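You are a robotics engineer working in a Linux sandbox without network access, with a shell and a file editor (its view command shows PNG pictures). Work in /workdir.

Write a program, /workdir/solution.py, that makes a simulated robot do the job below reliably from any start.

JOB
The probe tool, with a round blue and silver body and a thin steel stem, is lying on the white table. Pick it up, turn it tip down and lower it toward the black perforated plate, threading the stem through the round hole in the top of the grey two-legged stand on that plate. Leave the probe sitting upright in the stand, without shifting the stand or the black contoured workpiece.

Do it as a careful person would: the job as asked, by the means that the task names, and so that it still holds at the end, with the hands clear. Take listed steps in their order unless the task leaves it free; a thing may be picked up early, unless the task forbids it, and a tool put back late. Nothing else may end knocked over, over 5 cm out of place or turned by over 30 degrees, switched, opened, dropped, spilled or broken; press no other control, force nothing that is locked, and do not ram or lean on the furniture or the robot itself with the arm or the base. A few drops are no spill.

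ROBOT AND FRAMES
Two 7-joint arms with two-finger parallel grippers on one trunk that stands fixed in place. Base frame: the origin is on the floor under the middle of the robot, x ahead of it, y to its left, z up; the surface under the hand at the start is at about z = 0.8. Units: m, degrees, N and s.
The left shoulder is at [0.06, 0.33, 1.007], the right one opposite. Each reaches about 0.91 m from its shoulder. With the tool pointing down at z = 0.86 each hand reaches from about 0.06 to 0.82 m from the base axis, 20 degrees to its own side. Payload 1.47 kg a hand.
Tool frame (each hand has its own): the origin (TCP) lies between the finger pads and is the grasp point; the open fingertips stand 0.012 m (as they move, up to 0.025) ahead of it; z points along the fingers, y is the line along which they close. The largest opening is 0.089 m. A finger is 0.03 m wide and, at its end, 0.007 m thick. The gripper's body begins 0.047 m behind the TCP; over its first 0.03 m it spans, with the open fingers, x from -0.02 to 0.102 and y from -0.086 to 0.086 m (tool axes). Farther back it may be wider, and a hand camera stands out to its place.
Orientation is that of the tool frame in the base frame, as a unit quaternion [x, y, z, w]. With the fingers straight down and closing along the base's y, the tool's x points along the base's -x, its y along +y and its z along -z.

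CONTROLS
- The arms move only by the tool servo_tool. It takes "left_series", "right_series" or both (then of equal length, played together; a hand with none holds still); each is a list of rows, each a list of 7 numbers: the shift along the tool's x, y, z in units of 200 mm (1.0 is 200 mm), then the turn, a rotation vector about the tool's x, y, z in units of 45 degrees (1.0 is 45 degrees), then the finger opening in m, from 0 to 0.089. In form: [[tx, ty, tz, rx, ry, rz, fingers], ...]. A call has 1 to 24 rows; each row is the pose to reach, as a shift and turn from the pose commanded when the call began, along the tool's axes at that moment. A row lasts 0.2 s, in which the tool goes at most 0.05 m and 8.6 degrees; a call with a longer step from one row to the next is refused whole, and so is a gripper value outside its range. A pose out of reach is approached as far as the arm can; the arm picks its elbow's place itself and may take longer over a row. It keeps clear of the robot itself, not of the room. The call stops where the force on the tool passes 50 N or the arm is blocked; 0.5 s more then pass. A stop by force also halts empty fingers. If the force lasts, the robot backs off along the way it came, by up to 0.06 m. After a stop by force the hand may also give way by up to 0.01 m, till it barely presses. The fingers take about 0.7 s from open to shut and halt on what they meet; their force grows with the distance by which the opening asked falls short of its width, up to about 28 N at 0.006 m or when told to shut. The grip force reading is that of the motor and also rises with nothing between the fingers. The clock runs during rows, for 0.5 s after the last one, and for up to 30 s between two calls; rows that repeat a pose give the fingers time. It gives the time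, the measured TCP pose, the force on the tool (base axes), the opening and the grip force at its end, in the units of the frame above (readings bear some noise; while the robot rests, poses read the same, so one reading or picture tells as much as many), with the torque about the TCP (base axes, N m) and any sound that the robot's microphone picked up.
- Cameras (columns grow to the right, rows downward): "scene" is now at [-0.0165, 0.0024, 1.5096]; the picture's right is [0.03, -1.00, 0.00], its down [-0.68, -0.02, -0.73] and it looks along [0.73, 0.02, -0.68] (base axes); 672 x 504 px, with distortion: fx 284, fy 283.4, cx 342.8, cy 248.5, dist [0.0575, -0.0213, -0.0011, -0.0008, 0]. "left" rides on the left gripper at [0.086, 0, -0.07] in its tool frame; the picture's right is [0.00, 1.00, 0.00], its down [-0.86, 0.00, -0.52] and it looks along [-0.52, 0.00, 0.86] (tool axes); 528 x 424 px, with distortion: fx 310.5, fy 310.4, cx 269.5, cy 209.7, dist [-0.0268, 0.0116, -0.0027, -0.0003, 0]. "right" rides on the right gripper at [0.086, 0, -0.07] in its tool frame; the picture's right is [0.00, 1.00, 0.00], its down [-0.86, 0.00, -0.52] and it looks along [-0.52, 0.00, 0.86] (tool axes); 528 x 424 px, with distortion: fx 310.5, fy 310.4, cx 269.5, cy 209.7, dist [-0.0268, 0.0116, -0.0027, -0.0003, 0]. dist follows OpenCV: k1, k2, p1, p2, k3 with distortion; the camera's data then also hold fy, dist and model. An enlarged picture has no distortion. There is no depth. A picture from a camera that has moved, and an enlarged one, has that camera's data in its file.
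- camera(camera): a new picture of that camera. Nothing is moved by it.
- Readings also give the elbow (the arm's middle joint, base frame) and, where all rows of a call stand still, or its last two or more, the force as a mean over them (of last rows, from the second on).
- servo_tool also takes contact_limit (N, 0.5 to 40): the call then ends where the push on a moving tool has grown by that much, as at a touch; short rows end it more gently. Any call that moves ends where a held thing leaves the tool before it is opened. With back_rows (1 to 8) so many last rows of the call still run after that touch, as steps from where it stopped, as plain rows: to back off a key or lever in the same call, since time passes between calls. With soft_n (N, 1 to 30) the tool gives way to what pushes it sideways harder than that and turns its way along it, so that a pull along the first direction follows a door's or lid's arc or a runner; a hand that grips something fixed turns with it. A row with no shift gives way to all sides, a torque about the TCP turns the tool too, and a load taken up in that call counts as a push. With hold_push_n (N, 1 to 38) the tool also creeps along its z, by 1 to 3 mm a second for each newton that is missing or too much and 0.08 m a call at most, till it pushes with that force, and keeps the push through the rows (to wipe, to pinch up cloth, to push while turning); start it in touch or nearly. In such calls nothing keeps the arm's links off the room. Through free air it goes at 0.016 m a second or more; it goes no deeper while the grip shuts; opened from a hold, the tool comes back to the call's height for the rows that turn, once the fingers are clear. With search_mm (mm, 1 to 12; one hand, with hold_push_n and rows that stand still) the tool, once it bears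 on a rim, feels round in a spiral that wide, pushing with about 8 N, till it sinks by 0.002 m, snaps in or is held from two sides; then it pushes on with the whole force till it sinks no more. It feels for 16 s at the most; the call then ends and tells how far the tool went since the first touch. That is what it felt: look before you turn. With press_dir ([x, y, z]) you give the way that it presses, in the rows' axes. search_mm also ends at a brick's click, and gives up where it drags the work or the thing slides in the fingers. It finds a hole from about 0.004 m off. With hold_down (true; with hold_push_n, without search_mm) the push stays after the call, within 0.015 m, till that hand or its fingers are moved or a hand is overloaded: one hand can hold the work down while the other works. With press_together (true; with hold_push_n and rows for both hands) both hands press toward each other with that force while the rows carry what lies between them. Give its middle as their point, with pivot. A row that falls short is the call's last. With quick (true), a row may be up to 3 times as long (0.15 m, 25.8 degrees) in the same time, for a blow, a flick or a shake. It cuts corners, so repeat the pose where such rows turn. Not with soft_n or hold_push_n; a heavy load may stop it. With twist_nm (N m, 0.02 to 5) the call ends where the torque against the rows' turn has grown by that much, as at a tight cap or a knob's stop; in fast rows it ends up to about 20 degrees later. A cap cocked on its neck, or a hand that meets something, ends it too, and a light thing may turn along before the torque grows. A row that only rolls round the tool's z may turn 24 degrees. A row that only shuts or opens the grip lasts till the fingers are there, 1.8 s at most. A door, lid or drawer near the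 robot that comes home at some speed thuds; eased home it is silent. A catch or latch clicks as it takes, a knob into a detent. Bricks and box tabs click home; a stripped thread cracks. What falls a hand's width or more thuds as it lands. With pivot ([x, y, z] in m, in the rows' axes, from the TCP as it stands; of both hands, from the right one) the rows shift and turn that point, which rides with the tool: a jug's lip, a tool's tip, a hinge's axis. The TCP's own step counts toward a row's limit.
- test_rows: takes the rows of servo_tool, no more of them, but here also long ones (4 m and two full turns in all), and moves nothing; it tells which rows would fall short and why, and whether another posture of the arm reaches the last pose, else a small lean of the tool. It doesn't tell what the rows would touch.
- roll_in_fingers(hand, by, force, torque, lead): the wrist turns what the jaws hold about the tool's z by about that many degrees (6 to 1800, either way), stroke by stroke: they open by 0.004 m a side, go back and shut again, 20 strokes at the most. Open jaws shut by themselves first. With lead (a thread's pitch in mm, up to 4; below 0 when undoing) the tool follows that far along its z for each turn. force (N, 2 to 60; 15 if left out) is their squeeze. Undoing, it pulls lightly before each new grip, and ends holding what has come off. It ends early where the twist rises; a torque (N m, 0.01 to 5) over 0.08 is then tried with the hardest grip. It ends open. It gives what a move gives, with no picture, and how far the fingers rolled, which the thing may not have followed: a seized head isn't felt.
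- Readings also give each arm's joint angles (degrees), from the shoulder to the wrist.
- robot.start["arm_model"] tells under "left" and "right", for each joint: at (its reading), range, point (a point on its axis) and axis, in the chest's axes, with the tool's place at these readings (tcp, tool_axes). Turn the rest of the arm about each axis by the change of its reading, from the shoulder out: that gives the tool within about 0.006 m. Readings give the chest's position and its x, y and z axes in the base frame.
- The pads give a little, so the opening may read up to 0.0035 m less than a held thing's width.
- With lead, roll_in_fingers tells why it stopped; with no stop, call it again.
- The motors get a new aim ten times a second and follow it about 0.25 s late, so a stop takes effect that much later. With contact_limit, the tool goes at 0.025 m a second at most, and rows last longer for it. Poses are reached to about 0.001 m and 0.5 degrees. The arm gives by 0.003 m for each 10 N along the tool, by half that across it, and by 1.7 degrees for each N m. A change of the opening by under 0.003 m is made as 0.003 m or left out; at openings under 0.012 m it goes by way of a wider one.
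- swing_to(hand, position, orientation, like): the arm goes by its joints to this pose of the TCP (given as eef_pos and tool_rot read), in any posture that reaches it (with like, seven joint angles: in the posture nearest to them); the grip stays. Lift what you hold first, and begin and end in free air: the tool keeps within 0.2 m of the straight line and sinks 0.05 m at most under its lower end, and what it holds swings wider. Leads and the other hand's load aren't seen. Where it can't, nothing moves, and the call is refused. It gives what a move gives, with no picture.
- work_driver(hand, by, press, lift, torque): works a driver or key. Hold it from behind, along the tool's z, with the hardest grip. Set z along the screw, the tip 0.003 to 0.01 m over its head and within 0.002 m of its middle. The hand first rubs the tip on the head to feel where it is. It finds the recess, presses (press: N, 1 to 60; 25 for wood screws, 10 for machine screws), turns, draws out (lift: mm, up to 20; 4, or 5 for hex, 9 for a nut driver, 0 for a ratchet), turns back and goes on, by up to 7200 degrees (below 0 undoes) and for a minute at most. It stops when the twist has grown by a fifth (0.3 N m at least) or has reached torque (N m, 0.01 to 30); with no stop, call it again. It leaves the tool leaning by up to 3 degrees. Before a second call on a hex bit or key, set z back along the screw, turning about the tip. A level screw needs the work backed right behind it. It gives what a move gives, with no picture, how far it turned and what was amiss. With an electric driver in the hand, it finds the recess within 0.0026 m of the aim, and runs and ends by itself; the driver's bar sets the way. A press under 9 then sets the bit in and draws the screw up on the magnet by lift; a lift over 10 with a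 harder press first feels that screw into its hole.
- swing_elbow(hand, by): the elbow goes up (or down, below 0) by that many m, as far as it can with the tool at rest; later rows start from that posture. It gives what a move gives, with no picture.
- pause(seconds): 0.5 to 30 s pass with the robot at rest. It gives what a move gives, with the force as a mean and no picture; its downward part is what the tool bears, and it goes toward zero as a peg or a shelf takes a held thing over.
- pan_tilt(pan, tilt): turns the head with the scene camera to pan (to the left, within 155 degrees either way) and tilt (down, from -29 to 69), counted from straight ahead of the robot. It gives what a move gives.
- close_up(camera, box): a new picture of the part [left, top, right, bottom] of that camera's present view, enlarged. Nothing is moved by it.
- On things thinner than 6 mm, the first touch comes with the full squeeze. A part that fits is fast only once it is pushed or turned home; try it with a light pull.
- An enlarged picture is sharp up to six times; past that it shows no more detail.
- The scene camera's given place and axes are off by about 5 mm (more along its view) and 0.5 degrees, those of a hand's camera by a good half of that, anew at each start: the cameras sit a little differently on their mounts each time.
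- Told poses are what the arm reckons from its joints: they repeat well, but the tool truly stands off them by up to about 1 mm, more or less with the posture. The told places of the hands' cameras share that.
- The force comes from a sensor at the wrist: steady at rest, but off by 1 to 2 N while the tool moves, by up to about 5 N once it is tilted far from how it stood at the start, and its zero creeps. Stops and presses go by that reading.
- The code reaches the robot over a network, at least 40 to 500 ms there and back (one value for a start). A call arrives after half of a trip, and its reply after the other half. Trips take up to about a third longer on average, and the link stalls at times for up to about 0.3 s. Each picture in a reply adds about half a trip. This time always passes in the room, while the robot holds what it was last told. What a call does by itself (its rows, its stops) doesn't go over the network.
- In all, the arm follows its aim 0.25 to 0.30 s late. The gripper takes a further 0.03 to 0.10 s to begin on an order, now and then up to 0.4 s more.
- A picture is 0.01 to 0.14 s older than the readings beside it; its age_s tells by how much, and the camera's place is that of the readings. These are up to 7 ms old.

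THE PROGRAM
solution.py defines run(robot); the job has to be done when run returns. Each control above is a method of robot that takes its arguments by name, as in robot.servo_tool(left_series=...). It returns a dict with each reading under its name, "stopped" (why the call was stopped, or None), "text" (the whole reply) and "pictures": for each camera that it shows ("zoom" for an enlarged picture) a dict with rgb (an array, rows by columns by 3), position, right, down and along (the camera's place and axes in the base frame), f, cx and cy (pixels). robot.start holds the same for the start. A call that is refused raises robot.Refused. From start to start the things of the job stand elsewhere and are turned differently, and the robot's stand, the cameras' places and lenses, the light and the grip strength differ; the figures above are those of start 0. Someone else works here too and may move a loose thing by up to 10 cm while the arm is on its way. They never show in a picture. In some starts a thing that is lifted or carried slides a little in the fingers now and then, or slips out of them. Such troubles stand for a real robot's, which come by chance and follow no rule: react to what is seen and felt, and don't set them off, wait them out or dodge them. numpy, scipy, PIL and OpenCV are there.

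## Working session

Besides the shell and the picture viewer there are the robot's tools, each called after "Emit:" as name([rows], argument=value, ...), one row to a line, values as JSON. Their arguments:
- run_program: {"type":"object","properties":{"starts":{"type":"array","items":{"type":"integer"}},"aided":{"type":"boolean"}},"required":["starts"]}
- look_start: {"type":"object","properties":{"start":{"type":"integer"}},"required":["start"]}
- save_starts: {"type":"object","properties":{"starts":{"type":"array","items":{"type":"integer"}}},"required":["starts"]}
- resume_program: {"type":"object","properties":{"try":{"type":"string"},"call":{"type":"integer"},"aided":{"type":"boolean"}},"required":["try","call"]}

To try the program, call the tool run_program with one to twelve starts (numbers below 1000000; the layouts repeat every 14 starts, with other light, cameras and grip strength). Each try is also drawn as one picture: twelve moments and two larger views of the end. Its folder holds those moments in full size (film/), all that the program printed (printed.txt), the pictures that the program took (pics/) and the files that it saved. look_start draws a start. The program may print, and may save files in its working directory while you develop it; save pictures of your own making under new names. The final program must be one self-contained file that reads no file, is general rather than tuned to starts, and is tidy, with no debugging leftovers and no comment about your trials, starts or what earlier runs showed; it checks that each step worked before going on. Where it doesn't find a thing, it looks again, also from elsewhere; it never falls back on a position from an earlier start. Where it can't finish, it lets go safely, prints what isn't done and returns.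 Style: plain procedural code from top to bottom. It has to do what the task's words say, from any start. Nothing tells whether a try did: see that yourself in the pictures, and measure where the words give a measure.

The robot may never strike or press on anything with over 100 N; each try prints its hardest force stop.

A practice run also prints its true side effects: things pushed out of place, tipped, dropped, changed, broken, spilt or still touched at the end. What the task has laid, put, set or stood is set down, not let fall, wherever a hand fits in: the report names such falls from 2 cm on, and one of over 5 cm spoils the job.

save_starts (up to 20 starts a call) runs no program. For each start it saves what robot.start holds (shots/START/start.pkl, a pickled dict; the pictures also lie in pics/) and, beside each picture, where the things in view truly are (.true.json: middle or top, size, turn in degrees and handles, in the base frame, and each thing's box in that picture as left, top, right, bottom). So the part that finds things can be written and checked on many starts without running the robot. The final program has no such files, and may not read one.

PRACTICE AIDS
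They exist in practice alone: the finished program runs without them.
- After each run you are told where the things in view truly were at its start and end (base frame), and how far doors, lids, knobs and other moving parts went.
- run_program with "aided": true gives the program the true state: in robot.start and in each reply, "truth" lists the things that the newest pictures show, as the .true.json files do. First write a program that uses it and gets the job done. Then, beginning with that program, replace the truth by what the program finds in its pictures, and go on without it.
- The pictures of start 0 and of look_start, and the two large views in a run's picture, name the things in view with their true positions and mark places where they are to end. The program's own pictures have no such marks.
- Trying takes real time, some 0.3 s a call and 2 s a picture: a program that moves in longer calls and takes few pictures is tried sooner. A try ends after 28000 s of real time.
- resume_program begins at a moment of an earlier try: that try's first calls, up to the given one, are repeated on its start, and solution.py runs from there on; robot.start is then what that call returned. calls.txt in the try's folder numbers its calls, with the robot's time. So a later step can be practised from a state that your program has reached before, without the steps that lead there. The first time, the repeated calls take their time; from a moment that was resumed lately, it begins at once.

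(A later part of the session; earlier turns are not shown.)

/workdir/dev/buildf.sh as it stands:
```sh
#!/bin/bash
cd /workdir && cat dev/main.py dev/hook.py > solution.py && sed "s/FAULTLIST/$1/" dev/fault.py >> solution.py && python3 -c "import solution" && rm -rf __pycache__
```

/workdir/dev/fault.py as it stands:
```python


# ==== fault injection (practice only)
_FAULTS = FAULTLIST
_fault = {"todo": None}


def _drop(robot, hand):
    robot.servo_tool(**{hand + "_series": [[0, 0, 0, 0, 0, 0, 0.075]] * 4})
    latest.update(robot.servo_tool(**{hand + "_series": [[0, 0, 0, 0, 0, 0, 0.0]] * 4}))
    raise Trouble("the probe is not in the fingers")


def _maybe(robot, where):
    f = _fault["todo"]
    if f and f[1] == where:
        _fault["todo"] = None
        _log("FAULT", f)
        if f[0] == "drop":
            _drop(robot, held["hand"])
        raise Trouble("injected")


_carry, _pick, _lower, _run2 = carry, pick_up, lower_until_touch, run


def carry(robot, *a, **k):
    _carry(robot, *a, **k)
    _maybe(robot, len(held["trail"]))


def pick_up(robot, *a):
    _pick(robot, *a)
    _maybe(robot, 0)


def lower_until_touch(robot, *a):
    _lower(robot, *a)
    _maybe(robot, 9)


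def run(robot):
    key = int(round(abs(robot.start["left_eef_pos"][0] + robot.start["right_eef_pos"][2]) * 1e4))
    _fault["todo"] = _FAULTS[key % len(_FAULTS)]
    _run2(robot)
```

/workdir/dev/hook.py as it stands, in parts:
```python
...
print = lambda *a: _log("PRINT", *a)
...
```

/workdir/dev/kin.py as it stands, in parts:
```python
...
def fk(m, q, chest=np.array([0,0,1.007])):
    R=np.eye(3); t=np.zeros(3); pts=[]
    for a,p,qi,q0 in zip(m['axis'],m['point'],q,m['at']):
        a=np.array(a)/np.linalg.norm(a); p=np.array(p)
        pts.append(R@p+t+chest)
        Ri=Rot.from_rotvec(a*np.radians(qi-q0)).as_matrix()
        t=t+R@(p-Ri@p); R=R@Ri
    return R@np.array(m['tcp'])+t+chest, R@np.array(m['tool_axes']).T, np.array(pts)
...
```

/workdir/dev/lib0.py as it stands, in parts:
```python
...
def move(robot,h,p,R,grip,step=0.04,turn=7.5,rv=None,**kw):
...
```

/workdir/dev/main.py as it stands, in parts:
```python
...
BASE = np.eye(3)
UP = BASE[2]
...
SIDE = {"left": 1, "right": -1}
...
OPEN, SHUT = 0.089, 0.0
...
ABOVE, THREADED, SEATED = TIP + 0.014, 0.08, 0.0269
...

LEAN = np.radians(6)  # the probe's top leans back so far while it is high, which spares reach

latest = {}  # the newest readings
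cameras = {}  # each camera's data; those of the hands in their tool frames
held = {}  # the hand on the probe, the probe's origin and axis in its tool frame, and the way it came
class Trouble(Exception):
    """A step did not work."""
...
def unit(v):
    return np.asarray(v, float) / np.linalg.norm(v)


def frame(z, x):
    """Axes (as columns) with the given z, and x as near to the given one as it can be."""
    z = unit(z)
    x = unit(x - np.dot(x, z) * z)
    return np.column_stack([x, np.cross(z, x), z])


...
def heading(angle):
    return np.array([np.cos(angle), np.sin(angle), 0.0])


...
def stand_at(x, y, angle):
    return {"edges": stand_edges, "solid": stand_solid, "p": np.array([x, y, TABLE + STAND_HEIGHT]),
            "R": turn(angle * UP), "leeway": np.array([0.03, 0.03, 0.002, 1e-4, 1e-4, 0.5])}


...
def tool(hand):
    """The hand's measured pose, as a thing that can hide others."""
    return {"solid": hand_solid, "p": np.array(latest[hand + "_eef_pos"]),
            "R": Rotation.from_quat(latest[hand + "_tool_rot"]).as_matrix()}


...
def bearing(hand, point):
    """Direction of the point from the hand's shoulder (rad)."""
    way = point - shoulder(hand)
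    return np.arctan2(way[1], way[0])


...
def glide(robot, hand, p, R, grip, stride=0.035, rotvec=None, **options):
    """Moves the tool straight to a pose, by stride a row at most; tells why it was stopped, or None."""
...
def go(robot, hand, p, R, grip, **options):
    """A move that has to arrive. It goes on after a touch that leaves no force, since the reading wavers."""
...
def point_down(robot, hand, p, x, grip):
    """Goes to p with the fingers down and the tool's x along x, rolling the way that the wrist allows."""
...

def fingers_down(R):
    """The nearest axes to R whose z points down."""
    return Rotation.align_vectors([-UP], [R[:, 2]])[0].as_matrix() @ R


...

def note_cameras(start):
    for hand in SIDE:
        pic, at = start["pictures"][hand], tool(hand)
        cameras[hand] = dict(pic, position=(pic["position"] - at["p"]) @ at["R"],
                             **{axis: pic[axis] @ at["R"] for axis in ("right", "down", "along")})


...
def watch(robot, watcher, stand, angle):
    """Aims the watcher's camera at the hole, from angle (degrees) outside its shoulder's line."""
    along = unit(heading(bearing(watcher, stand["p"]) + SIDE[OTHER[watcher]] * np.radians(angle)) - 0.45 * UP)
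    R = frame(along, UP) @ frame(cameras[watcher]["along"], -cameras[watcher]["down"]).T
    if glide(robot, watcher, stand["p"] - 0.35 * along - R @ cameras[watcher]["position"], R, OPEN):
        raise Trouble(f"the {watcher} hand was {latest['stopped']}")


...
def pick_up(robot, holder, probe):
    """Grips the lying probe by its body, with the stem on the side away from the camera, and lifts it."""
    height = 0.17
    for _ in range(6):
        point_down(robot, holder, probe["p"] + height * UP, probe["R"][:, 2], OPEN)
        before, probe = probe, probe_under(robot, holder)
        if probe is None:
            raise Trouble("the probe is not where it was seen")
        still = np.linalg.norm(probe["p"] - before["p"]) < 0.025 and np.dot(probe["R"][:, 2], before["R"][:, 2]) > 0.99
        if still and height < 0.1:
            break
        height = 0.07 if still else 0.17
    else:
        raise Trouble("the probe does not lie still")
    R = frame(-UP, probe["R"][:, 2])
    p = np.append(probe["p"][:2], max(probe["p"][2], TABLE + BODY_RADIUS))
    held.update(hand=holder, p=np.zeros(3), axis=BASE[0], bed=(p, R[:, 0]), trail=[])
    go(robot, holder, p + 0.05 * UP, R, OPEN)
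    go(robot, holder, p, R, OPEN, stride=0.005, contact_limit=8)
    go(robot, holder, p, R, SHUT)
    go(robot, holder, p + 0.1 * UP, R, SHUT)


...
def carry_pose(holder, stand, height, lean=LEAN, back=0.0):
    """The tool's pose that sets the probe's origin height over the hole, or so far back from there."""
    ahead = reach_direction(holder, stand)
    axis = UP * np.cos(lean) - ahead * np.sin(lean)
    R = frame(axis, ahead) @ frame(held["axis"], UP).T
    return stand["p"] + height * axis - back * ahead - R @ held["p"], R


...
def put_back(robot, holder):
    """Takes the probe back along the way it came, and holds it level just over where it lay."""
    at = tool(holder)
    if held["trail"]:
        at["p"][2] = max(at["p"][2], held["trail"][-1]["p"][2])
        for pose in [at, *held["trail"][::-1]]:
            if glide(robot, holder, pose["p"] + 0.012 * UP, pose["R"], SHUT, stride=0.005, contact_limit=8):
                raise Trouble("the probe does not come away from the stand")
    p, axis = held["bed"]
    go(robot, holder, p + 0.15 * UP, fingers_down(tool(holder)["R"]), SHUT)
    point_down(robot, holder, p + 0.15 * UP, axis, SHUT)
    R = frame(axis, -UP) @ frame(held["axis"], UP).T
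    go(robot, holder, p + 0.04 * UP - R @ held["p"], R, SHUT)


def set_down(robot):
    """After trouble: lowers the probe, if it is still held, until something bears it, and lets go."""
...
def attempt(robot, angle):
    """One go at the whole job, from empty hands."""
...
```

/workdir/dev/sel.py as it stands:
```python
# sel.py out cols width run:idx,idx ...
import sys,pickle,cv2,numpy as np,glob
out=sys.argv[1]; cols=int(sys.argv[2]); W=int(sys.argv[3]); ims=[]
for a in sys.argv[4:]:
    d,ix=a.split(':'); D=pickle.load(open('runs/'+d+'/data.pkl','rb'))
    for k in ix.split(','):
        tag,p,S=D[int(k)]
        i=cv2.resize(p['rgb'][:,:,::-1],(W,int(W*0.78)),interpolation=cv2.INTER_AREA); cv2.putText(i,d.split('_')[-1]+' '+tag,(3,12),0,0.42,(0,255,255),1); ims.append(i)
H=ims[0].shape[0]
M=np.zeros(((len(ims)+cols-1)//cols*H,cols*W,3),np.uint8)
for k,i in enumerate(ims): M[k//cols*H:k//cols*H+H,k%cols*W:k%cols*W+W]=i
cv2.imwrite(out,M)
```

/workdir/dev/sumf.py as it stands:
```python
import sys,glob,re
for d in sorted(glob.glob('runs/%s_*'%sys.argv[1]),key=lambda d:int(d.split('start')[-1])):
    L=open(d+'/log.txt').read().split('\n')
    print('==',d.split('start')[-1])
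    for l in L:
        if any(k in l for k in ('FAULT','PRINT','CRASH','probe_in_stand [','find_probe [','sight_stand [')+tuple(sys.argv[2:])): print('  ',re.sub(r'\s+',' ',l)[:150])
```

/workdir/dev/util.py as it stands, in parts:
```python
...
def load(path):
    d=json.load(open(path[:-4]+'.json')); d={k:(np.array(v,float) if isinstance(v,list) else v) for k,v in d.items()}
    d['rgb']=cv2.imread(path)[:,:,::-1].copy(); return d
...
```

View /workdir/runs/014_start43/film.png

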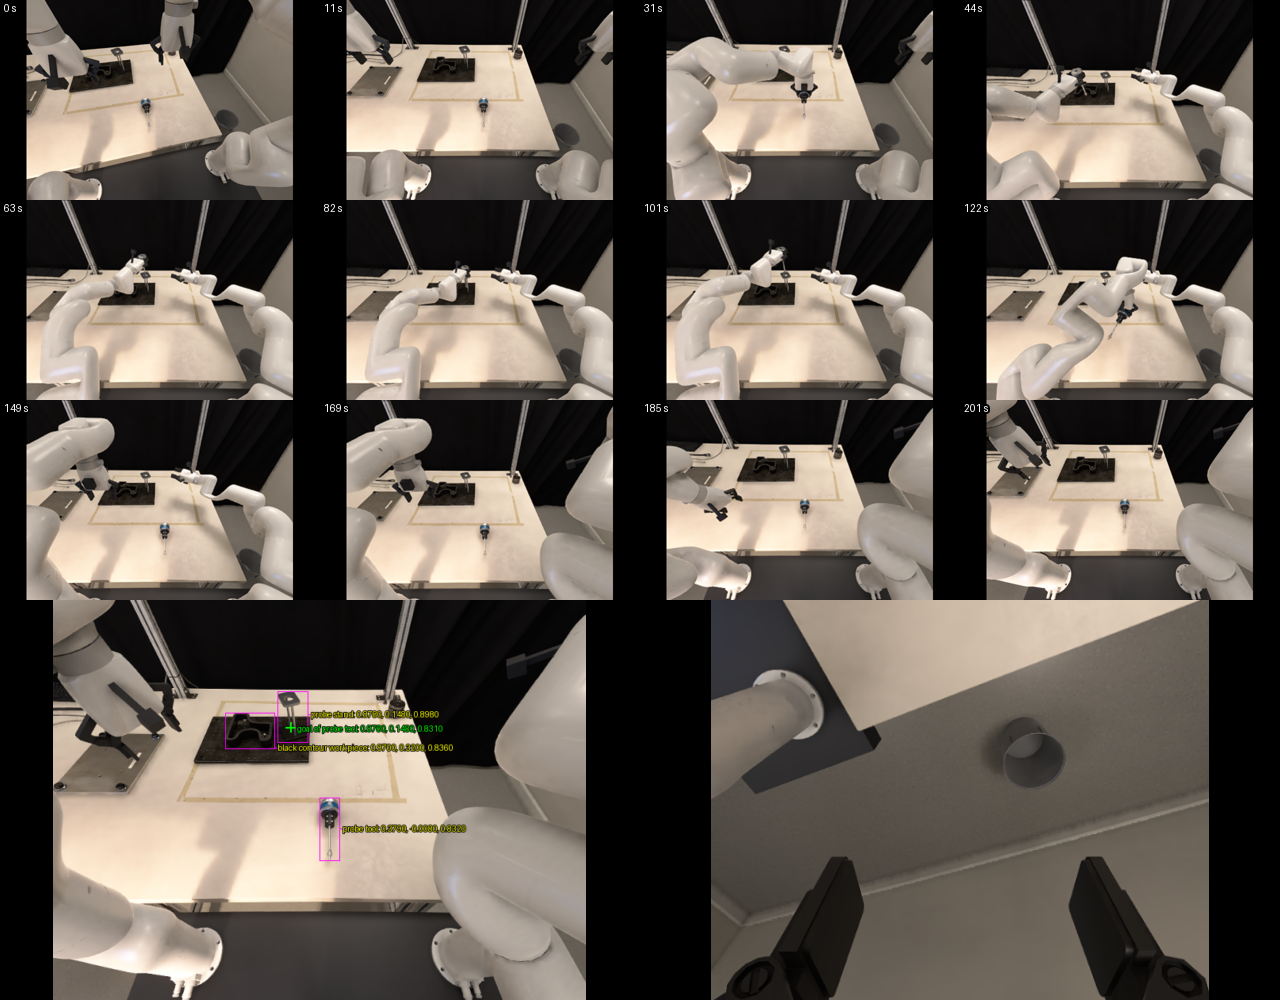

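```bash
cd /workdir && cat > dev/post.py <<'EOF'
import pickle,numpy as np,glob,sys
np.set_printoptions(precision=0,suppress=True,linewidth=200)
for pat in sys.argv[1:]:
 for r in sorted(glob.glob('runs/%s_*'%pat),key=lambda d:int(d.split('start')[-1])):
    D=[x for x in pickle.load(open(r+'/data.pkl','rb')) if 'measure_scene' in x[0]]
    if not D: continue
    S=D[-1][2]; print(r.split('start')[-1],'L',np.array(S['left_joint angles']),'%.2f'%S['left_elbow'][2],'R',np.array(S['right_joint angles']),np.array(S['right_elbow'])*100)
EOF
python3 dev/post.py 012 013; python3 - <<'EOF'
import pickle,glob
f=sorted(glob.glob('/workdir/shots/*/start.pkl'))
for g in f[:14]:
    s=pickle.load(open(g,'rb')); print(s['left_joint angles'],s['right_joint angles'])
m=s['arm_model']['left']; print([j['range'] for j in (m['joints'] if isinstance(m,dict) and 'joints' in m else m)])
EOF
grep -n "swing_to" dev/*.py | head
```

```text
30 L [ -5.  20.  12. 117. -31. -55.  17.] 1.27 R [ 129.  -63. -105.   97.   61.   38. -128.] [ 27. -50. 113.]
31 L [-10.  59.  36.  79. -25. -31. -12.] 1.12 R [ 138.  -70. -106.   84.   52.   37. -121.] [ 30. -48. 110.]
32 L [ -3.  56.  23.  86. -28. -46.  -1.] 1.13 R [  23.   37.  -34.   98.  120.   94. -128.] [ 26. -28. 122.]
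33 L [ 154.  -99.  -82.   63. -168.    8.   66.] 0.97 R [  20.   44.  -30.   86.  123.   90. -123.] [ 29. -27. 119.]
34 L [ -3.  88.  58.  37. -57. -16.  -5.] 0.99 R [ 145.  -75. -105.   70.   43.   37. -114.] [ 32. -45. 107.]
35 L [ -2.  77.  33.  49. -42. -28.   5.] 1.03 R [ 141.  -69. -108.   78.   52.   38. -120.] [ 31. -47. 110.]
36 L [ -4.  68.  23.  61. -35. -34.   7.] 1.07 R [  16.   53.  -24.   69.  123.   82. -119.] [ 32. -28. 115.]
37 L [ -2.  65.  27.  72. -30. -40.  -1.] 1.09 R [ 130.  -66. -105.   92.   58.   37. -125.] [ 28. -50. 111.]
38 L [ -5.  74.  38.  58. -36. -30.  -6.] 1.05 R [  19.   50.  -30.   77.  126.   87. -120.] [ 31. -27. 116.]
39 L [  2.  52.   7.  88. -26. -51.  11.] 1.14 R [  23.   43.  -28.   87.  122.   89. -124.] [ 28. -26. 119.]
42 L [ -8.  62.  39.  83. -24. -40. -17.] 1.11 R [ 125.  -62. -105.   98.   62.   39. -128.] [ 25. -52. 113.]
43 L [ -9.  66.  31.  69. -30. -36.  -5.] 1.08 R [ 149.  -73. -107.   72.   47.   38. -116.] [ 33. -44. 108.]
44 L [ -4.  56.  24.  87. -27. -46.  -2.] 1.13 R [  25.   39.  -37.   96.  123.   95. -126.] [ 27. -27. 121.]
45 L [ -4.  65.  29.  71. -30. -38.  -3.] 1.09 R [  19.   45.  -30.   85.  123.   89. -123.] [ 29. -28. 118.]
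46 L [  4.  51.  12.  87. -29. -44.  11.] 1.15 R [  27.   38.  -40.  100.  123.   97. -127.] [ 26. -26. 121.]
47 L [ 155.  -98.  -83.   63. -167.    8.   66.] 0.98 R [  21.   43.  -32.   88.  124.   91. -124.] [ 29. -27. 119.]
48 L [ -4.  86.  57.  39. -58. -17.  -3.] 1.00 R [ 146.  -73. -108.   71.   48.   39. -116.] [ 32. -45. 108.]
49 L [ -4.  74.  37.  54. -41. -25.   1.] 1.05 R [  19.   50.  -31.   77.  126.   88. -120.] [ 31. -28. 116.]
50 L [  2.  64.   6.  62. -35. -36.  23.] 1.09 R [ 146.  -71. -107.   74.   49.   38. -118.] [ 32. -45. 109.]
51 L [ 156.  -99.  -81.   62. -167.    7.   65.] 0.97 R [  19.   42.  -30.   89.  122.   90. -124.] [ 29. -28. 119.]
[58.5, -16.7, -20.4, 85.8, -6.1, 109.8, -143.2] [65.0, -20.8, -24.3, 96.1, -8.6, 102.8, -139.9]
[81.1, -28.1, -32.6, 91.4, -16.0, 112.1, -134.5] [38.1, -10.0, 5.3, 74.0, 1.0, 116.0, -136.2]
[73.2, -24.7, -28.9, 87.9, -12.8, 113.4, -138.6] [65.7, -24.6, -24.7, 95.8, -10.4, 106.4, -140.0]
[73.7, -26.2, -29.1, 91.7, -13.3, 111.1, -137.7] [38.6, -11.1, 5.1, 77.7, 1.1, 113.4, -136.0]
[55.6, -25.1, -18.5, 101.8, -7.9, 102.1, -142.9] [65.8, -26.3, -24.8, 101.4, -11.0, 102.6, -139.1]
[64.3, -19.2, -24.7, 82.4, -8.7, 114.9, -142.9] [65.7, -25.9, -24.6, 98.7, -11.0, 104.6, -139.4]
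[62.1, -21.9, -22.4, 99.1, -8.3, 101.2, -140.5] [66.7, -16.6, -26.6, 79.7, -8.1, 115.0, -142.5]
[53.0, -20.0, -16.5, 93.5, -5.8, 105.7, -144.1] [65.7, -20.1, -24.7, 95.3, -8.4, 103.0, -139.7]
[52.4, -16.1, -15.1, 93.0, -4.1, 102.4, -143.2] [40.2, -12.0, 2.1, 74.6, 0.6, 117.4, -137.4]
[60.7, -19.6, -22.5, 82.6, -8.1, 115.4, -144.1] [39.8, -15.8, 2.2, 82.8, 0.5, 113.0, -137.9]
[63.6, -16.7, -24.2, 82.9, -7.3, 112.2, -142.6] [64.3, -19.5, -24.0, 93.0, -8.0, 104.8, -140.4]
[53.7, -19.0, -17.0, 90.9, -5.7, 107.4, -144.2] [40.9, -16.9, 1.2, 84.8, 0.4, 112.1, -137.7]
[61.0, -23.4, -22.1, 91.5, -9.1, 110.1, -142.6] [39.9, -14.5, 2.7, 81.4, 0.7, 113.1, -137.2]
[40.1, -12.6, 1.5, 73.1, 0.3, 119.4, -138.2] [40.9, -13.0, 1.4, 75.8, 0.3, 117.1, -137.5]Traceback (most recent call last):
  File "<stdin>", line 5, in <module>
TypeError: string indices must be integers, not 'str'
```

```bash
cd /workdir && cat dev/kin.py | head -40; python3 - <<'EOF'
import pickle,glob
s=pickle.load(open(sorted(glob.glob('/workdir/shots/*/start.pkl'))[0],'rb'))
print([j['range'] for j in s['arm_model']['left']['joints']] if 'joints' in s['arm_model']['left'] else s['arm_model']['left'])
EOF
grep -l swing_to runs/*/calls.txt
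```

```text
import numpy as np, pickle
from scipy.spatial.transform import Rotation as Rot
from scipy.optimize import least_squares
def fk(m, q, chest=np.array([0,0,1.007])):
    R=np.eye(3); t=np.zeros(3); pts=[]
    for a,p,qi,q0 in zip(m['axis'],m['point'],q,m['at']):
        a=np.array(a)/np.linalg.norm(a); p=np.array(p)
        pts.append(R@p+t+chest)
        Ri=Rot.from_rotvec(a*np.radians(qi-q0)).as_matrix()
        t=t+R@(p-Ri@p); R=R@Ri
    return R@np.array(m['tcp'])+t+chest, R@np.array(m['tool_axes']).T, np.array(pts)
def ik(m,p,R,q0,w=1e-5):
    lo,hi=np.array(m['range']).T
    def f(q):
        a,B,_=fk(m,q)
        return np.r_[a-p,0.2*Rot.from_matrix(B@R.T).as_rotvec(),w*(q-q0)]
    s=least_squares(f,np.clip(q0,lo+4,hi-4),bounds=(lo+3,hi-3))
    return s.x,np.linalg.norm(s.fun[:6])
if __name__=='__main__':
    np.set_printoptions(precision=4,suppress=True,linewidth=150)
    s=pickle.load(open('shots/0/start.pkl','rb'))
    for h in ('left','right'):
        m=s['arm_model'][h]
        print(h,*fk(m,np.zeros(7)),sep='\n')
    m=s['arm_model']['left']
    rng=np.random.default_rng(0)
    for z in (1.007,1.17):
      for yaw in (10,0,-10,-16,-25,-35,-45):
        zt=np.array([np.cos(np.radians(yaw)),np.sin(np.radians(yaw)),0]); x=np.array([0,0,1.]); R=np.c_[x,np.cross(zt,x),zt]
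        best=None
        for k in range(6):
            q,e=ik(m,np.array([0.912,0.083,z]),R,np.array([20,-80,0,30,0,20,0])+rng.normal(size=7)*[10,10,60,10,60,30,60],1e-6)
            if best is None or (round(e,4),-q[3])<best[0]: best=((round(e,4),-q[3]),q)
        print(z,yaw,best[0],best[1].round(0))
{'at': [58.49, -16.7, -20.43, 85.8, -6.14, 109.79, -143.24], 'range': [[-175.0, 175.0], [-116.0, 118.0], [-175.0, 175.0], [-3.0, 181.0], [-175.0, 175.0], [-95.0, 178.0], [-175.0, 175.0]], 'point': [[0.06, 0.33, 0.0], [0.06, 0.33, 0.0], [0.016, 0.4018, 0.2806], [0.0562, 0.3712, 0.2948], [0.2984, 0.2005, 0.4833], [0.2984, 0.2005, 0.4833], [0.3593, 0.1551, 0.3863]], 'axis': [[0.0, 0.0, -1.0], [0.8525, 0.5227, 0.0], [0.1502, -0.245, -0.9578], [0.6241, 0.7749, -0.1003], [-0.7537, 0.5632, -0.3387], [0.5985, 0.8011, 0.0003], [-0.0003, -0.0002, 1.0]], 'slides': [False, False, False, False, False, False, False], 'tcp': [0.3594, 0.1551, 0.2365], 'tool_axes': [[-1.0, 0.0, -0.0003], [0.0, 1.0, 0.0002], [0.0003, 0.0002, -1.0]]}
runs/008_start12/calls.txt
runs/009_start12/calls.txt
```

```bash
cd /workdir && cat dev/main.py > solution.py && cat >> solution.py <<'EOF'


def run(robot):
    np.set_printoptions(precision=0, suppress=True, linewidth=200)
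    out = open("log.txt", "w")
    latest.update(robot.start); note_cameras(robot.start)
    def swing(hand, p, R, like):
        t = latest["time"]
        try:
            latest.update(robot.swing_to(hand=hand, position=list(map(float, p)), orientation=Rotation.from_matrix(R).as_quat().tolist(), like=like))
        except robot.Refused as e:
            print(hand, "refused", e, file=out); return
        print(hand, np.array(like), np.array(latest[hand + "_joint angles"]), np.array(latest[hand + "_elbow"]) * 100, "%.1fs" % (latest["time"] - t), (tool(hand)["p"] - p) * 1000, latest["stopped"], file=out)
    def parkall():
        for hand in SIDE:
            swing(hand, np.array([0.38, 0.4 * SIDE[hand], 1.22]), frame(-UP, BASE[0]), [30, -20, -20, 92, -10, 108, 10])
    parkall()
    for xy in ((0.912, 0.083), (0.81, 0.042), (0.88, 0.15)):
        stand = stand_at(*xy, 0)
        held.update(p=np.zeros(3), axis=BASE[0])
        go(robot, "left", np.array([0.466, -0.05, 1.08]), frame(-UP, BASE[0]), OPEN)
        print("hover", np.array(latest["left_joint angles"]), file=out)
        swing("left", *carry_pose("left", stand, ABOVE - 0.03, back=0.28), [-30, 16, 28, 131, -35, -63, 13])
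        watcher = "right"
        along = unit(heading(bearing(watcher, stand["p"]) + np.radians(40)) - 0.45 * UP)
        R = frame(along, UP) @ frame(cameras[watcher]["along"], -cameras[watcher]["down"]).T
        swing(watcher, stand["p"] - 0.35 * along - R @ cameras[watcher]["position"], R, [19, 45, -30, 85, 123, 89, -123])
        parkall()
EOF
```

```text
(no output)
```

Emit:
run_program(starts=[40], aided=true)

```text
start 40: the program ran to its end; ended at 71 s after 17 calls; force stops 0; side effects: none; picture: runs/015_start40/film.png
truly, at the start (base frame, m): probe tool middle [0.391, -0.05, 0.832], turned -90.0 degrees; probe stand middle [0.912, 0.083, 0.898], turned -174.0 degrees; black contour workpiece middle [0.87, 0.27, 0.836], turned -89.0 degrees
truly, at the end (base frame, m): probe tool middle [0.391, -0.05, 0.832], turned -90.0 degrees; probe stand middle [0.912, 0.083, 0.898], turned -174.0 degrees; black contour workpiece middle [0.87, 0.27, 0.836], turned -89.0 degrees
truly, parts that move: probe power button slides from 0 (shut) to 2 (open) mm: -0 at the start, -0 to -0 on the way, -0 at the end; probe roller turns from 0 (shut) to 360 (open) degrees: -0 at the start, -0 to -0 on the way, -0 at the end
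```

```bash
cd /workdir && cat runs/015_start40/log.txt | cut -c1-260
```

```text
left [ 30 -20 -20  92 -10 108  10] [ 28. -25. -26.  95. -11. 107.   1.] [ -0.  39. 129.] 3.7s [ 0. -0. -0.] None
right [ 30 -20 -20  92 -10 108  10] [ 28. -25. -26.  95. -12. 107.   1.] [ -0. -39. 129.] 3.8s [-0. -0. -1.] None
hover [41. 16.  2. 78. -1. 86. 44.]
left [-30  16  28 131 -35 -63  13] [ -35.   -8.   37.  130.  145.   48. -147.] [  8.  30. 130.] 4.7s [-0.  0.  1.] None
right [  19   45  -30   85  123   89 -123] [  12.   52.  -22.   70.  122.   82. -120.] [ 32. -29. 115.] 3.6s [ 0.  0. -0.] None
left [ 30 -20 -20  92 -10 108  10] [ 28. -25. -26.  95. -12. 107.   1.] [ -0.  39. 129.] 4.9s [ 0. -0.  0.] None
right [ 30 -20 -20  92 -10 108  10] [ 28. -25. -26.  95. -11. 107.   0.] [ -0. -39. 129.] 3.6s [-0. -0.  0.] None
hover [41. 16.  2. 78. -0. 86. 43.]
left [-30  16  28 131 -35 -63  13] [ -15.  -24.   18.  146.  140.   52. -141.] [ -0.  30. 130.] 4.7s [-0.  1.  1.] None
right [  19   45  -30   85  123   89 -123] [   7.   32.  -17.  100.  112.   88. -131.] [ 26. -32. 123.] 3.6s [ 0. -0. -0.] None
left [ 30 -20 -20  92 -10 108  10] [ 29. -25. -27.  95. -12. 107.   1.] [  0.  39. 129.] 4.8s [1. 0. 0.] None
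right [ 30 -20 -20  92 -10 108  10] [ 29. -25. -27.  95. -11. 107.   1.] [ -0. -39. 129.] 3.6s [ 0. -0.  0.] None
hover [41. 16.  2. 77. -1. 86. 44.]
left [-30  16  28 131 -35 -63  13] [ -33.  -17.   29.  139.  143.   52. -142.] [  4.  28. 130.] 5.3s [ 0.  0. -0.] None
right [  19   45  -30   85  123   89 -123] [  15.   52.  -20.   69.  120.   81. -120.] [ 32. -28. 115.] 3.6s [ 0. -0. -0.] None
left [ 30 -20 -20  92 -10 108  10] [ 29. -25. -27.  95. -11. 107.   1.] [ -0.  39. 129.] 4.0s [-0. -0.  0.] None
right [ 30 -20 -20  92 -10 108  10] [ 29. -25. -27.  95. -12. 107.   1.] [ -0. -39. 129.] 3.7s [-0. -0.  0.] None
```

```bash
cd /workdir && python3 - <<'EOF'
import sys; sys.path.insert(0,'dev')
import kin,pickle,numpy as np
np.set_printoptions(precision=2,suppress=True,linewidth=200)
s=pickle.load(open('shots/0/start.pkl','rb'))
P=np.array([28,-25,-26,95,-11,107,1.])
def path(h,a,b,tip=False):
    for u in np.linspace(0,1,7):
        p,R,pts=kin.fk(s['arm_model'][h],a+(np.array(b)-a)*u)
        print('  ',p,'z',R[:,2],'wrist',pts[4],*(['tip',p-0.18*R[:,0]] if tip else []))
print('watch'); path('right',P,[12,52,-22,70,122,82,-120])
print('park holder'); path('left',np.array([-30,16,28,131,-35,-63,13.]),P)
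print('put back'); path('left',np.array([-30,16,28,131,-35,-63,13.]),[41,16,2,78,-1,86,44],True)
print('start'); path('left',np.array([73,-25,-29,88,-13,113,-138.]),P)
EOF
python3 - <<'EOF'
s=open('/workdir/dev/main.py').read()
a=s.index('def fingers_down('); b=s.index('def note_cameras')
s=s[:a]+'''def swing(robot, hand, p, R, posture):
    """Goes through free air by the joints, so that the arm ends near a posture with room to move."""
    latest.update(robot.swing_to(hand=hand, position=p.tolist(), like=posture,
                                 orientation=Rotation.from_matrix(R).as_quat().tolist()))
    if latest["stopped"]:
        raise Trouble(f"the {hand} hand was {latest['stopped']}")


def park(robot, hand):
    """Takes the empty hand back, up and aside, fingers down, out of the head camera's view."""
    at = tool(hand)
    if at["p"][2] < 1.14:
        glide(robot, hand, np.append(at["p"][:2] - 0.12 * at["R"][:2, 2], 1.15), at["R"], OPEN)
    swing(robot, hand, np.array([0.38, 0.4 * SIDE[hand], 1.22]), frame(-UP, BASE[0]), PARK_POSTURE)


'''+s[b:]
s=s.replace('''    if glide(robot, watcher, stand["p"] - 0.35 * along - R @ cameras[watcher]["position"], R, OPEN):
        raise Trouble(f"the {watcher} hand was {latest['stopped']}")
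''','''    swing(robot, watcher, stand["p"] - 0.35 * along - R @ cameras[watcher]["position"], R, WATCH_POSTURE)
''')
s=s.replace('''LEAN = np''','''# Joint angles (degrees, the same for both arms) with the elbow high and the wrist far from its limits.
PARK_POSTURE = [30, -25, -25, 95, -10, 105, 0]
WATCH_POSTURE = [20, 45, -30, 85, 120, 90, -120]

LEAN = np''')
s=s.replace('''    p, axis = held["bed"]
    go(robot, holder, p + 0.15 * UP, fingers_down(tool(holder)["R"]), SHUT)
    point_down(robot, holder, p + 0.15 * UP, axis, SHUT)
    R = frame(axis, -UP) @ frame(held["axis"], UP).T
    go(robot, holder, p + 0.04 * UP - R @ held["p"], R, SHUT)
''','''    p, axis, posture = held["bed"]
    R = frame(axis, -UP) @ frame(held["axis"], BASE[2]).T
    swing(robot, holder, p + 0.26 * UP, R, posture)
    go(robot, holder, p + 0.04 * UP - R @ held["p"], R, SHUT)
''')
s=s.replace('bed=(p, R[:, 0]), trail=[])','trail=[],\n                bed=(p, R[:, 0], list(latest[holder + "_joint angles"])))')
a=s.index('def run(')
s=s[:a]+'''def run(robot):
    latest.update(robot.start)
    note_cameras(robot.start)
    for angle in (40, 47, 40, 33):
        try:
            attempt(robot, angle)
            print("Done: the probe sits upright in the stand.")
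            break
        except (Trouble, robot.Refused) as trouble:
            print(f"Trouble: {trouble}")
            if held:
                set_down(robot)
    else:
        print("Not done: the probe does not sit upright in the stand.")
    for hand in SIDE:
        try:
            park(robot, hand)
        except (Trouble, robot.Refused) as trouble:
            print(f"The {hand} hand is not parked: {trouble}")
'''
open('/workdir/dev/main.py','w').write(s)
EOF
dev/buildf.sh '[("drop", 0), ("drop", 1), ("drop", 2), ("drop", 4), ("drop", 7), ("stop", 9)]'
```

```text
watch
   [ 0.38 -0.4   1.22] z [ 0.01  0.   -1.  ] wrist [ 0.3  -0.4   1.47]
   [ 0.44 -0.29  1.2 ] z [-0.05  0.28 -0.96] wrist [ 0.38 -0.37  1.44]
   [ 0.51 -0.2   1.18] z [-0.09  0.54 -0.83] wrist [ 0.45 -0.34  1.39]
   [ 0.58 -0.14  1.16] z [-0.08  0.77 -0.63] wrist [ 0.52 -0.33  1.33]
   [ 0.66 -0.1   1.14] z [ 0.01  0.93 -0.38] wrist [ 0.58 -0.32  1.25]
   [ 0.74 -0.1   1.1 ] z [ 0.18  0.98 -0.11] wrist [ 0.63 -0.33  1.15]
   [ 0.82 -0.14  1.04] z [0.41 0.9  0.12] wrist [ 0.65 -0.34  1.05]
park holder
   [0.64 0.23 1.14] z [ 0.88 -0.46  0.11] wrist [0.44 0.35 1.04]
   [0.7  0.25 1.13] z [ 0.94 -0.28 -0.2 ] wrist [0.46 0.35 1.11]
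   [0.71 0.29 1.14] z [ 0.9  -0.04 -0.43] wrist [0.46 0.34 1.19]
   [0.68 0.34 1.17] z [ 0.77  0.15 -0.62] wrist [0.44 0.33 1.27]
   [0.61 0.37 1.19] z [ 0.57  0.22 -0.79] wrist [0.4  0.33 1.35]
   [0.5  0.39 1.21] z [ 0.31  0.16 -0.94] wrist [0.36 0.36 1.42]
   [0.38 0.4  1.22] z [ 0.01 -0.   -1.  ] wrist [0.3  0.4  1.47]
put back
   [0.64 0.23 1.14] z [ 0.88 -0.46  0.11] wrist [0.44 0.35 1.04] tip [0.66 0.22 0.96]
   [0.7  0.18 1.11] z [ 0.9  -0.4  -0.17] wrist [0.48 0.3  1.08] tip [0.67 0.18 0.93]
   [0.73 0.14 1.08] z [ 0.84 -0.32 -0.43] wrist [0.5  0.25 1.12] tip [0.65 0.14 0.92]
   [0.72 0.09 1.06] z [ 0.71 -0.24 -0.66] wrist [0.5  0.18 1.17] tip [0.59 0.09 0.93]
   [0.67 0.04 1.05] z [ 0.52 -0.18 -0.84] wrist [0.49 0.12 1.22] tip [0.51 0.03 0.96]
   [ 0.58 -0.01  1.06] z [ 0.27 -0.1  -0.96] wrist [0.46 0.06 1.27] tip [ 0.41 -0.02  1.01]
   [ 0.47 -0.04  1.08] z [ 0.01  0.01 -1.  ] wrist [0.41 0.01 1.33] tip [ 0.29 -0.05  1.08]
start
   [0.35 0.19 1.25] z [ 0.01 -0.01 -1.  ] wrist [0.29 0.24 1.5 ]
   [0.36 0.22 1.25] z [ 0.01 -0.01 -1.  ] wrist [0.3  0.27 1.49]
   [0.37 0.26 1.24] z [ 0.01 -0.   -1.  ] wrist [0.3  0.29 1.49]
   [0.38 0.29 1.24] z [ 0.01 -0.   -1.  ] wrist [0.31 0.32 1.48]
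   [0.38 0.33 1.23] z [ 0.01 -0.   -1.  ] wrist [0.31 0.35 1.48]
   [0.38 0.36 1.23] z [ 0.01 -0.   -1.  ] wrist [0.31 0.37 1.47]
   [0.38 0.4  1.22] z [ 0.01 -0.   -1.  ] wrist [0.3  0.4  1.47]
```

Emit:
run_program(starts=[40,41,42,43,33,47,51,34], aided=true)

```text
start 40: the program ran to its end; ended at 114 s after 84 calls; force stops 0; side effects: none; picture: runs/016_start40/film.png
truly, at the start (base frame, m): probe tool middle [0.391, -0.05, 0.832], turned -90.0 degrees; probe stand middle [0.912, 0.083, 0.898], turned -174.0 degrees; black contour workpiece middle [0.87, 0.27, 0.836], turned -89.0 degrees
truly, at the end (base frame, m): probe tool middle [0.9, 0.094, 0.969], turned -109.0 degrees; probe stand middle [0.912, 0.083, 0.898], turned -174.0 degrees; black contour workpiece middle [0.87, 0.27, 0.836], turned -89.0 degrees
truly, parts that move: probe power button slides from 0 (shut) to 2 (open) mm: -0 at the start, -0 to -0 on the way, -0 at the end; probe roller turns from 0 (shut) to 360 (open) degrees: -0 at the start, -0.5 to 1.5 on the way, 1.5 at the end

start 41: the program ran to its end; ended at 103 s after 56 calls; force stops 0; side effects: none; picture: runs/016_start41/film.png
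truly, at the start (base frame, m): probe tool middle [0.391, -0.05, 0.832], turned -90.0 degrees; probe stand middle [0.904, 0.091, 0.898], turned -167.0 degrees; black contour workpiece middle [0.87, 0.27, 0.836], turned -89.0 degrees; probe power button middle [0.466, -0.05, 0.865], slid to -0.0 (shut 0.0, open 0.002); probe roller middle [0.305, -0.05, 0.832], turned to -0.0 degrees (shut 0.0, open 360.0)
truly, at the end (base frame, m): probe tool middle [0.902, 0.091, 0.931], turned -120.0 degrees; probe stand middle [0.903, 0.091, 0.898], turned -167.0 degrees; black contour workpiece middle [0.87, 0.27, 0.836], turned -89.0 degrees
truly, parts that move: probe power button slides from 0 (shut) to 2 (open) mm: -0 at the start, -0 to -0 on the way, -0 at the end; probe roller turns from 0 (shut) to 360 (open) degrees: -0 at the start, -0.2 to -0 on the way, 0 at the end

start 42: the program ran to its end; ended at 147 s after 87 calls; force stops 0; side effects: none; picture: runs/016_start42/film.png
truly, at the start (base frame, m): probe tool middle [0.391, -0.1, 0.832], turned -90.0 degrees; probe stand middle [0.813, 0.042, 0.898], turned -148.0 degrees; black contour workpiece middle [0.87, 0.22, 0.836], turned -89.0 degrees; probe power button middle [0.466, -0.1, 0.865], slid to -0.0 (shut 0.0, open 0.002); probe roller middle [0.305, -0.1, 0.832], turned to -0.0 degrees (shut 0.0, open 360.0)
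truly, at the end (base frame, m): probe tool middle [0.812, 0.042, 0.931], turned -123.0 degrees; probe stand middle [0.813, 0.042, 0.898], turned -147.0 degrees; black contour workpiece middle [0.87, 0.22, 0.836], turned -89.0 degrees
truly, parts that move: probe power button slides from 0 (shut) to 2 (open) mm: -0 at the start, -0 to -0 on the way, -0 at the end; probe roller turns from 0 (shut) to 360 (open) degrees: -0 at the start, -0.4 to -0 on the way, -0.2 at the end

start 43: the program ran to its end; ended at 164 s after 88 calls; force stops 0; side effects: none; picture: runs/016_start43/film.png
truly, at the start (base frame, m): probe tool middle [0.392, 0.0, 0.832], turned -90.0 degrees; probe stand middle [0.878, 0.148, 0.898], turned 24.0 degrees; black contour workpiece middle [0.87, 0.32, 0.836], turned -89.0 degrees; probe power button middle [0.466, 0.0, 0.865], slid to -0.0 (shut 0.0, open 0.002); probe roller middle [0.305, 0.0, 0.832], turned to -0.0 degrees (shut 0.0, open 360.0)
truly, at the end (base frame, m): probe tool middle [0.878, 0.148, 0.931], turned 110.0 degrees; probe stand middle [0.878, 0.148, 0.898], turned 24.0 degrees; black contour workpiece middle [0.87, 0.32, 0.836], turned -89.0 degrees
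truly, parts that move: probe power button slides from 0 (shut) to 2 (open) mm: -0 at the start, -0 to -0 on the way, -0 at the end; probe roller turns from 0 (shut) to 360 (open) degrees: -0 at the start, -0 to 42.7 on the way, 42.5 at the end

start 33: the program ran to its end; ended at 217 s after 128 calls; force stops 0; side effects: none; picture: runs/016_start33/film.png
truly, at the start (base frame, m): probe tool middle [0.392, -0.05, 0.832], turned -90.0 degrees; probe stand middle [0.847, 0.084, 0.898], turned 12.0 degrees; black contour workpiece middle [0.87, 0.27, 0.836], turned -89.0 degrees; probe power button middle [0.466, -0.05, 0.865], slid to -0.0 (shut 0.0, open 0.002); probe roller middle [0.305, -0.05, 0.832], turned to -0.0 degrees (shut 0.0, open 360.0)
truly, at the end (base frame, m): probe tool middle [0.846, 0.084, 0.931], turned -120.0 degrees; probe stand middle [0.847, 0.084, 0.898], turned 12.0 degrees; black contour workpiece middle [0.87, 0.27, 0.836], turned -89.0 degrees
truly, parts that move: probe power button slides from 0 (shut) to 2 (open) mm: -0 at the start, -0 to -0 on the way, -0 at the end; probe roller turns from 0 (shut) to 360 (open) degrees: -0 at the start, -0 to 0.5 on the way, 0.5 at the end

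start 47: the program ran to its end; ended at 103 s after 84 calls; force stops 0; side effects: none; picture: runs/016_start47/film.png
truly, at the start (base frame, m): probe tool middle [0.391, -0.05, 0.832], turned -90.0 degrees; probe stand middle [0.847, 0.084, 0.898], turned 12.0 degrees; black contour workpiece middle [0.87, 0.27, 0.836], turned -89.0 degrees; probe power button middle [0.466, -0.05, 0.865], slid to -0.0 (shut 0.0, open 0.002); probe roller middle [0.305, -0.05, 0.832], turned to -0.0 degrees (shut 0.0, open 360.0)
truly, at the end (base frame, m): probe tool middle [0.836, 0.094, 0.971], turned -126.0 degrees; probe stand middle [0.847, 0.083, 0.898], turned 12.0 degrees; black contour workpiece middle [0.87, 0.27, 0.836], turned -89.0 degrees
truly, parts that move: probe power button slides from 0 (shut) to 2 (open) mm: -0 at the start, -0 to -0 on the way, -0 at the end; probe roller turns from 0 (shut) to 360 (open) degrees: -0 at the start, -0.4 to -0 on the way, -0.3 at the end

start 51: the program ran to its end; ended at 102 s after 56 calls; force stops 0; side effects: none; picture: runs/016_start51/film.png
truly, at the start (base frame, m): probe tool middle [0.392, -0.05, 0.832], turned -90.0 degrees; probe stand middle [0.846, 0.074, 0.898], turned 158.0 degrees; black contour workpiece middle [0.87, 0.27, 0.836], turned -89.0 degrees
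truly, at the end (base frame, m): probe tool middle [0.846, 0.074, 0.931], turned -120.0 degrees; probe stand middle [0.846, 0.074, 0.898], turned 158.0 degrees; black contour workpiece middle [0.87, 0.27, 0.836], turned -89.0 degrees
truly, parts that move: probe power button slides from 0 (shut) to 2 (open) mm: -0 at the start, -0 to -0 on the way, -0 at the end; probe roller turns from 0 (shut) to 360 (open) degrees: -0 at the start, -0.1 to -0 on the way, -0.1 at the end

start 34: the program ran to its end; ended at 79 s after 77 calls; force stops 0; side effects: none; picture: runs/016_start34/film.png
truly, at the start (base frame, m): probe tool middle [0.392, -0.05, 0.832], turned -90.0 degrees; probe stand middle [0.908, 0.09, 0.898], turned -151.0 degrees; black contour workpiece middle [0.87, 0.27, 0.836], turned -89.0 degrees; probe power button middle [0.466, -0.05, 0.865], slid to -0.0 (shut 0.0, open 0.002); probe roller middle [0.305, -0.05, 0.832], turned to -0.0 degrees (shut 0.0, open 360.0)
truly, at the end (base frame, m): probe tool middle [0.453, 0.329, 0.901], turned 112.0 degrees; probe stand middle [0.908, 0.09, 0.898], turned -151.0 degrees; black contour workpiece middle [0.87, 0.27, 0.836], turned -89.0 degrees; probe roller middle [0.453, 0.33, 0.988], turned to -7.6 degrees (shut 0.0, open 360.0); probe power button middle [0.422, 0.317, 0.826], slid to -0.0 (shut 0.0, open 0.002)
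truly, parts that move: probe power button slides from 0 (shut) to 2 (open) mm: -0 at the start, -0 to -0 on the way, -0 at the end; probe roller turns from 0 (shut) to 360 (open) degrees: -0 at the start, -7.6 to -0 on the way, -7.6 at the end
```

```bash
cd /workdir && python3 dev/sumf.py 016 | grep -v sight_stand; python3 dev/post.py 016
```

```text
== 33
    11.8 find_probe [469.6 -43.1 826.3] seen 0.79 ax [100. 0.3 0.8]
    73.2 FAULT ('stop', 9)
    73.2 PRINT Trouble: injected
    126.6 find_probe [469.2 -47. 826.6] seen 0.78 ax [100. 0.1 0.4]
    210.3 probe_in_stand [ 848.9 85.2 1006.4] seen 0.84 ax [ -0. 0. 100.] rel [ 0.1 -0. 26.1]
    210.3 PRINT Done: the probe sits upright in the stand.
== 34
    11.7 find_probe [469. -50.1 822.8] seen 0.79 ax [100. -0.5 0.1]
    29.6 FAULT ('drop', 1)
    33.2 PRINT Trouble: the probe is not in the fingers
    53.1 PRINT Trouble: the probe is not in sight
    65.0 PRINT Trouble: the probe is not in sight
    76.6 PRINT Trouble: the probe is not in sight
    76.6 PRINT Not done: the probe does not sit upright in the stand.
== 40
    13.0 find_probe [471.4 -51.4 831.7] seen 0.80 ax [100. 1.2 1.7]
    51.7 FAULT ('drop', 4)
    55.8 PRINT Trouble: the probe is not in the fingers
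    80.8 PRINT Trouble: the probe is not in sight
    96.2 PRINT Trouble: the probe is not in sight
    110.8 PRINT Trouble: the probe is not in sight
    110.8 PRINT Not done: the probe does not sit upright in the stand.
== 41
    12.8 find_probe [476.9 -51.8 829.8] seen 0.79 ax [100. 0.5 2. ]
    63.1 FAULT ('drop', 7)
    67.9 PRINT Trouble: the probe is not in the fingers
    84.5 probe_in_stand [ 907.2 92.9 1012.1] seen 0.76 ax [ -1.2 -0.2 100. ] rel [-6.6 -0.8 31.8]
    94.5 probe_in_stand [ 901.5 88.5 1007.9] seen 0.81 ax [ -0.1 -0.2 100. ] rel [-1.2 0.6 26.4]
    94.5 PRINT Done: the probe sits upright in the stand.
== 42
    12.7 find_probe [ 481.6 -101.5 827. ] seen 0.80 ax [100. -0.5 1.7]
    43.7 FAULT ('drop', 2)
    47.7 PRINT Trouble: the probe is not in the fingers
    65.5 find_probe [507.5 279.9 828.1] seen 0.77 ax [97.9 20.4 1.9]
    139.5 probe_in_stand [ 815. 47.4 1005.8] seen 0.86 ax [ 0.2 -0. 100. ] rel [ 0.2 0.9 25.8]
    139.5 PRINT Done: the probe sits upright in the stand.
== 43
    13.4 find_probe [467.8 -6.7 824.6] seen 0.82 ax [100. -0.3 0.6]
    45.5 FAULT ('drop', 2)
    49.8 PRINT Trouble: the probe is not in the fingers
    69.7 find_probe [485.8 339. 826. ] seen 0.85 ax [ 96.3 -26.9 -0.4]
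    155.6 probe_in_stand [ 879.3 153.8 1005.9] seen 0.85 ax [ 0.1 -0.2 100. ] rel [-0.3 1. 25.8]
    155.6 PRINT Done: the probe sits upright in the stand.
== 47
    12.2 find_probe [472. -46.2 830. ] seen 0.82 ax [100. -0. 1.7]
    47.1 FAULT ('drop', 4)
    50.9 PRINT Trouble: the probe is not in the fingers
    73.8 PRINT Trouble: the probe is not in sight
    87.5 PRINT Trouble: the probe is not in sight
    100.1 PRINT Trouble: the probe is not in sight
    100.1 PRINT Not done: the probe does not sit upright in the stand.
== 51
    12.7 find_probe [469. -41.2 827.3] seen 0.79 ax [100. -0.1 1.4]
    62.3 FAULT ('drop', 7)
    66.3 PRINT Trouble: the probe is not in the fingers
    83.7 probe_in_stand [ 850.1 80. 1005.8] seen 0.85 ax [ -0.6 0.3 100. ] rel [ 1.8 -0.2 26.3]
    93.5 probe_in_stand [ 845.2 69.9 1007.1] seen 0.87 ax [ -0. -0. 100.] rel [ 0.5 1. 25.8]
    93.5 PRINT Done: the probe sits upright in the stand.
33 L [ -5.  64.  31.  73. -30. -38.  -5.] 1.09 R [  10.   55.  -24.   66.  118.   92. -116.] [ 33. -30. 114.]
40 L [-13.  38.  27.  92. -32. -42.  10.] 1.21 R [  13.   51.  -22.   70.  122.   82. -120.] [ 32. -29. 115.]
41 L [ -6.  66.  43.  48. -47. -20.   7.] 1.09 R [  13.   52.  -22.   70.  122.   82. -120.] [ 32. -29. 115.]
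42 L [ 167.  -67. -128.   84.  -23.  -37.  -30.] 1.09 R [  10.   46.  -27.   82.  116.   98. -122.] [ 30. -31. 118.]
43 L [ 158.  -80. -110.   75.  -17.  -29.  -54.] 1.04 R [  -3.   68.   14.   40.   89.   74. -110.] [ 35. -33. 107.]
47 L [-19.  29.  32. 108. -29. -48.   7.] 1.24 R [  18.   42.  -27.   88.  121.   88. -125.] [ 29. -28. 120.]
51 L [-10.  50.  36.  77. -30. -33.  -1.] 1.17 R [  17.   42.  -27.   88.  120.   89. -125.] [ 29. -29. 120.]
```

```bash
cd /workdir && grep ' pic ' runs/016_start40/log.txt | awk '{printf $3" "}'; echo;  grep ' pic ' runs/016_start34/log.txt | awk '{printf $3" "}'; python3 dev/sel.py /tmp/m.png 3 600 016_start40:12 016_start47:12 016_start34:6 016_start42:11,14,15
```

```text
00_find_stand_scene 01_find_probe_scene 02_find_probe_scene 03_probe_under_left 04_probe_under_left 05_find_stand_scene 06_sight_stand_right 07_sight_stand_scene 08_measure_right 09_measure_scene 10_find_stand_scene 11_find_probe_scene 12_find_probe_scene 13_find_probe_scene 14_probe_under_left 15_probe_under_right 16_find_stand_scene 17_find_probe_scene 18_find_probe_scene 19_find_probe_scene 20_probe_under_left 21_probe_under_right 22_find_stand_scene 23_find_probe_scene 24_find_probe_scene 25_find_probe_scene 26_probe_under_left 27_probe_under_right 
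00_find_stand_scene 01_find_probe_scene 02_find_probe_scene 03_probe_under_left 04_probe_under_left 05_find_stand_scene 06_find_probe_scene 07_find_probe_scene 08_find_probe_scene 09_find_probe_scene 10_find_probe_scene 11_probe_under_left 12_probe_under_right 13_find_stand_scene 14_find_probe_scene 15_find_probe_scene 16_find_probe_scene 17_find_probe_scene 18_probe_under_left 19_probe_under_right 20_find_stand_scene 21_find_probe_scene 22_find_probe_scene 23_find_probe_scene 24_find_probe_scene 25_probe_under_left 26_probe_under_right 
```

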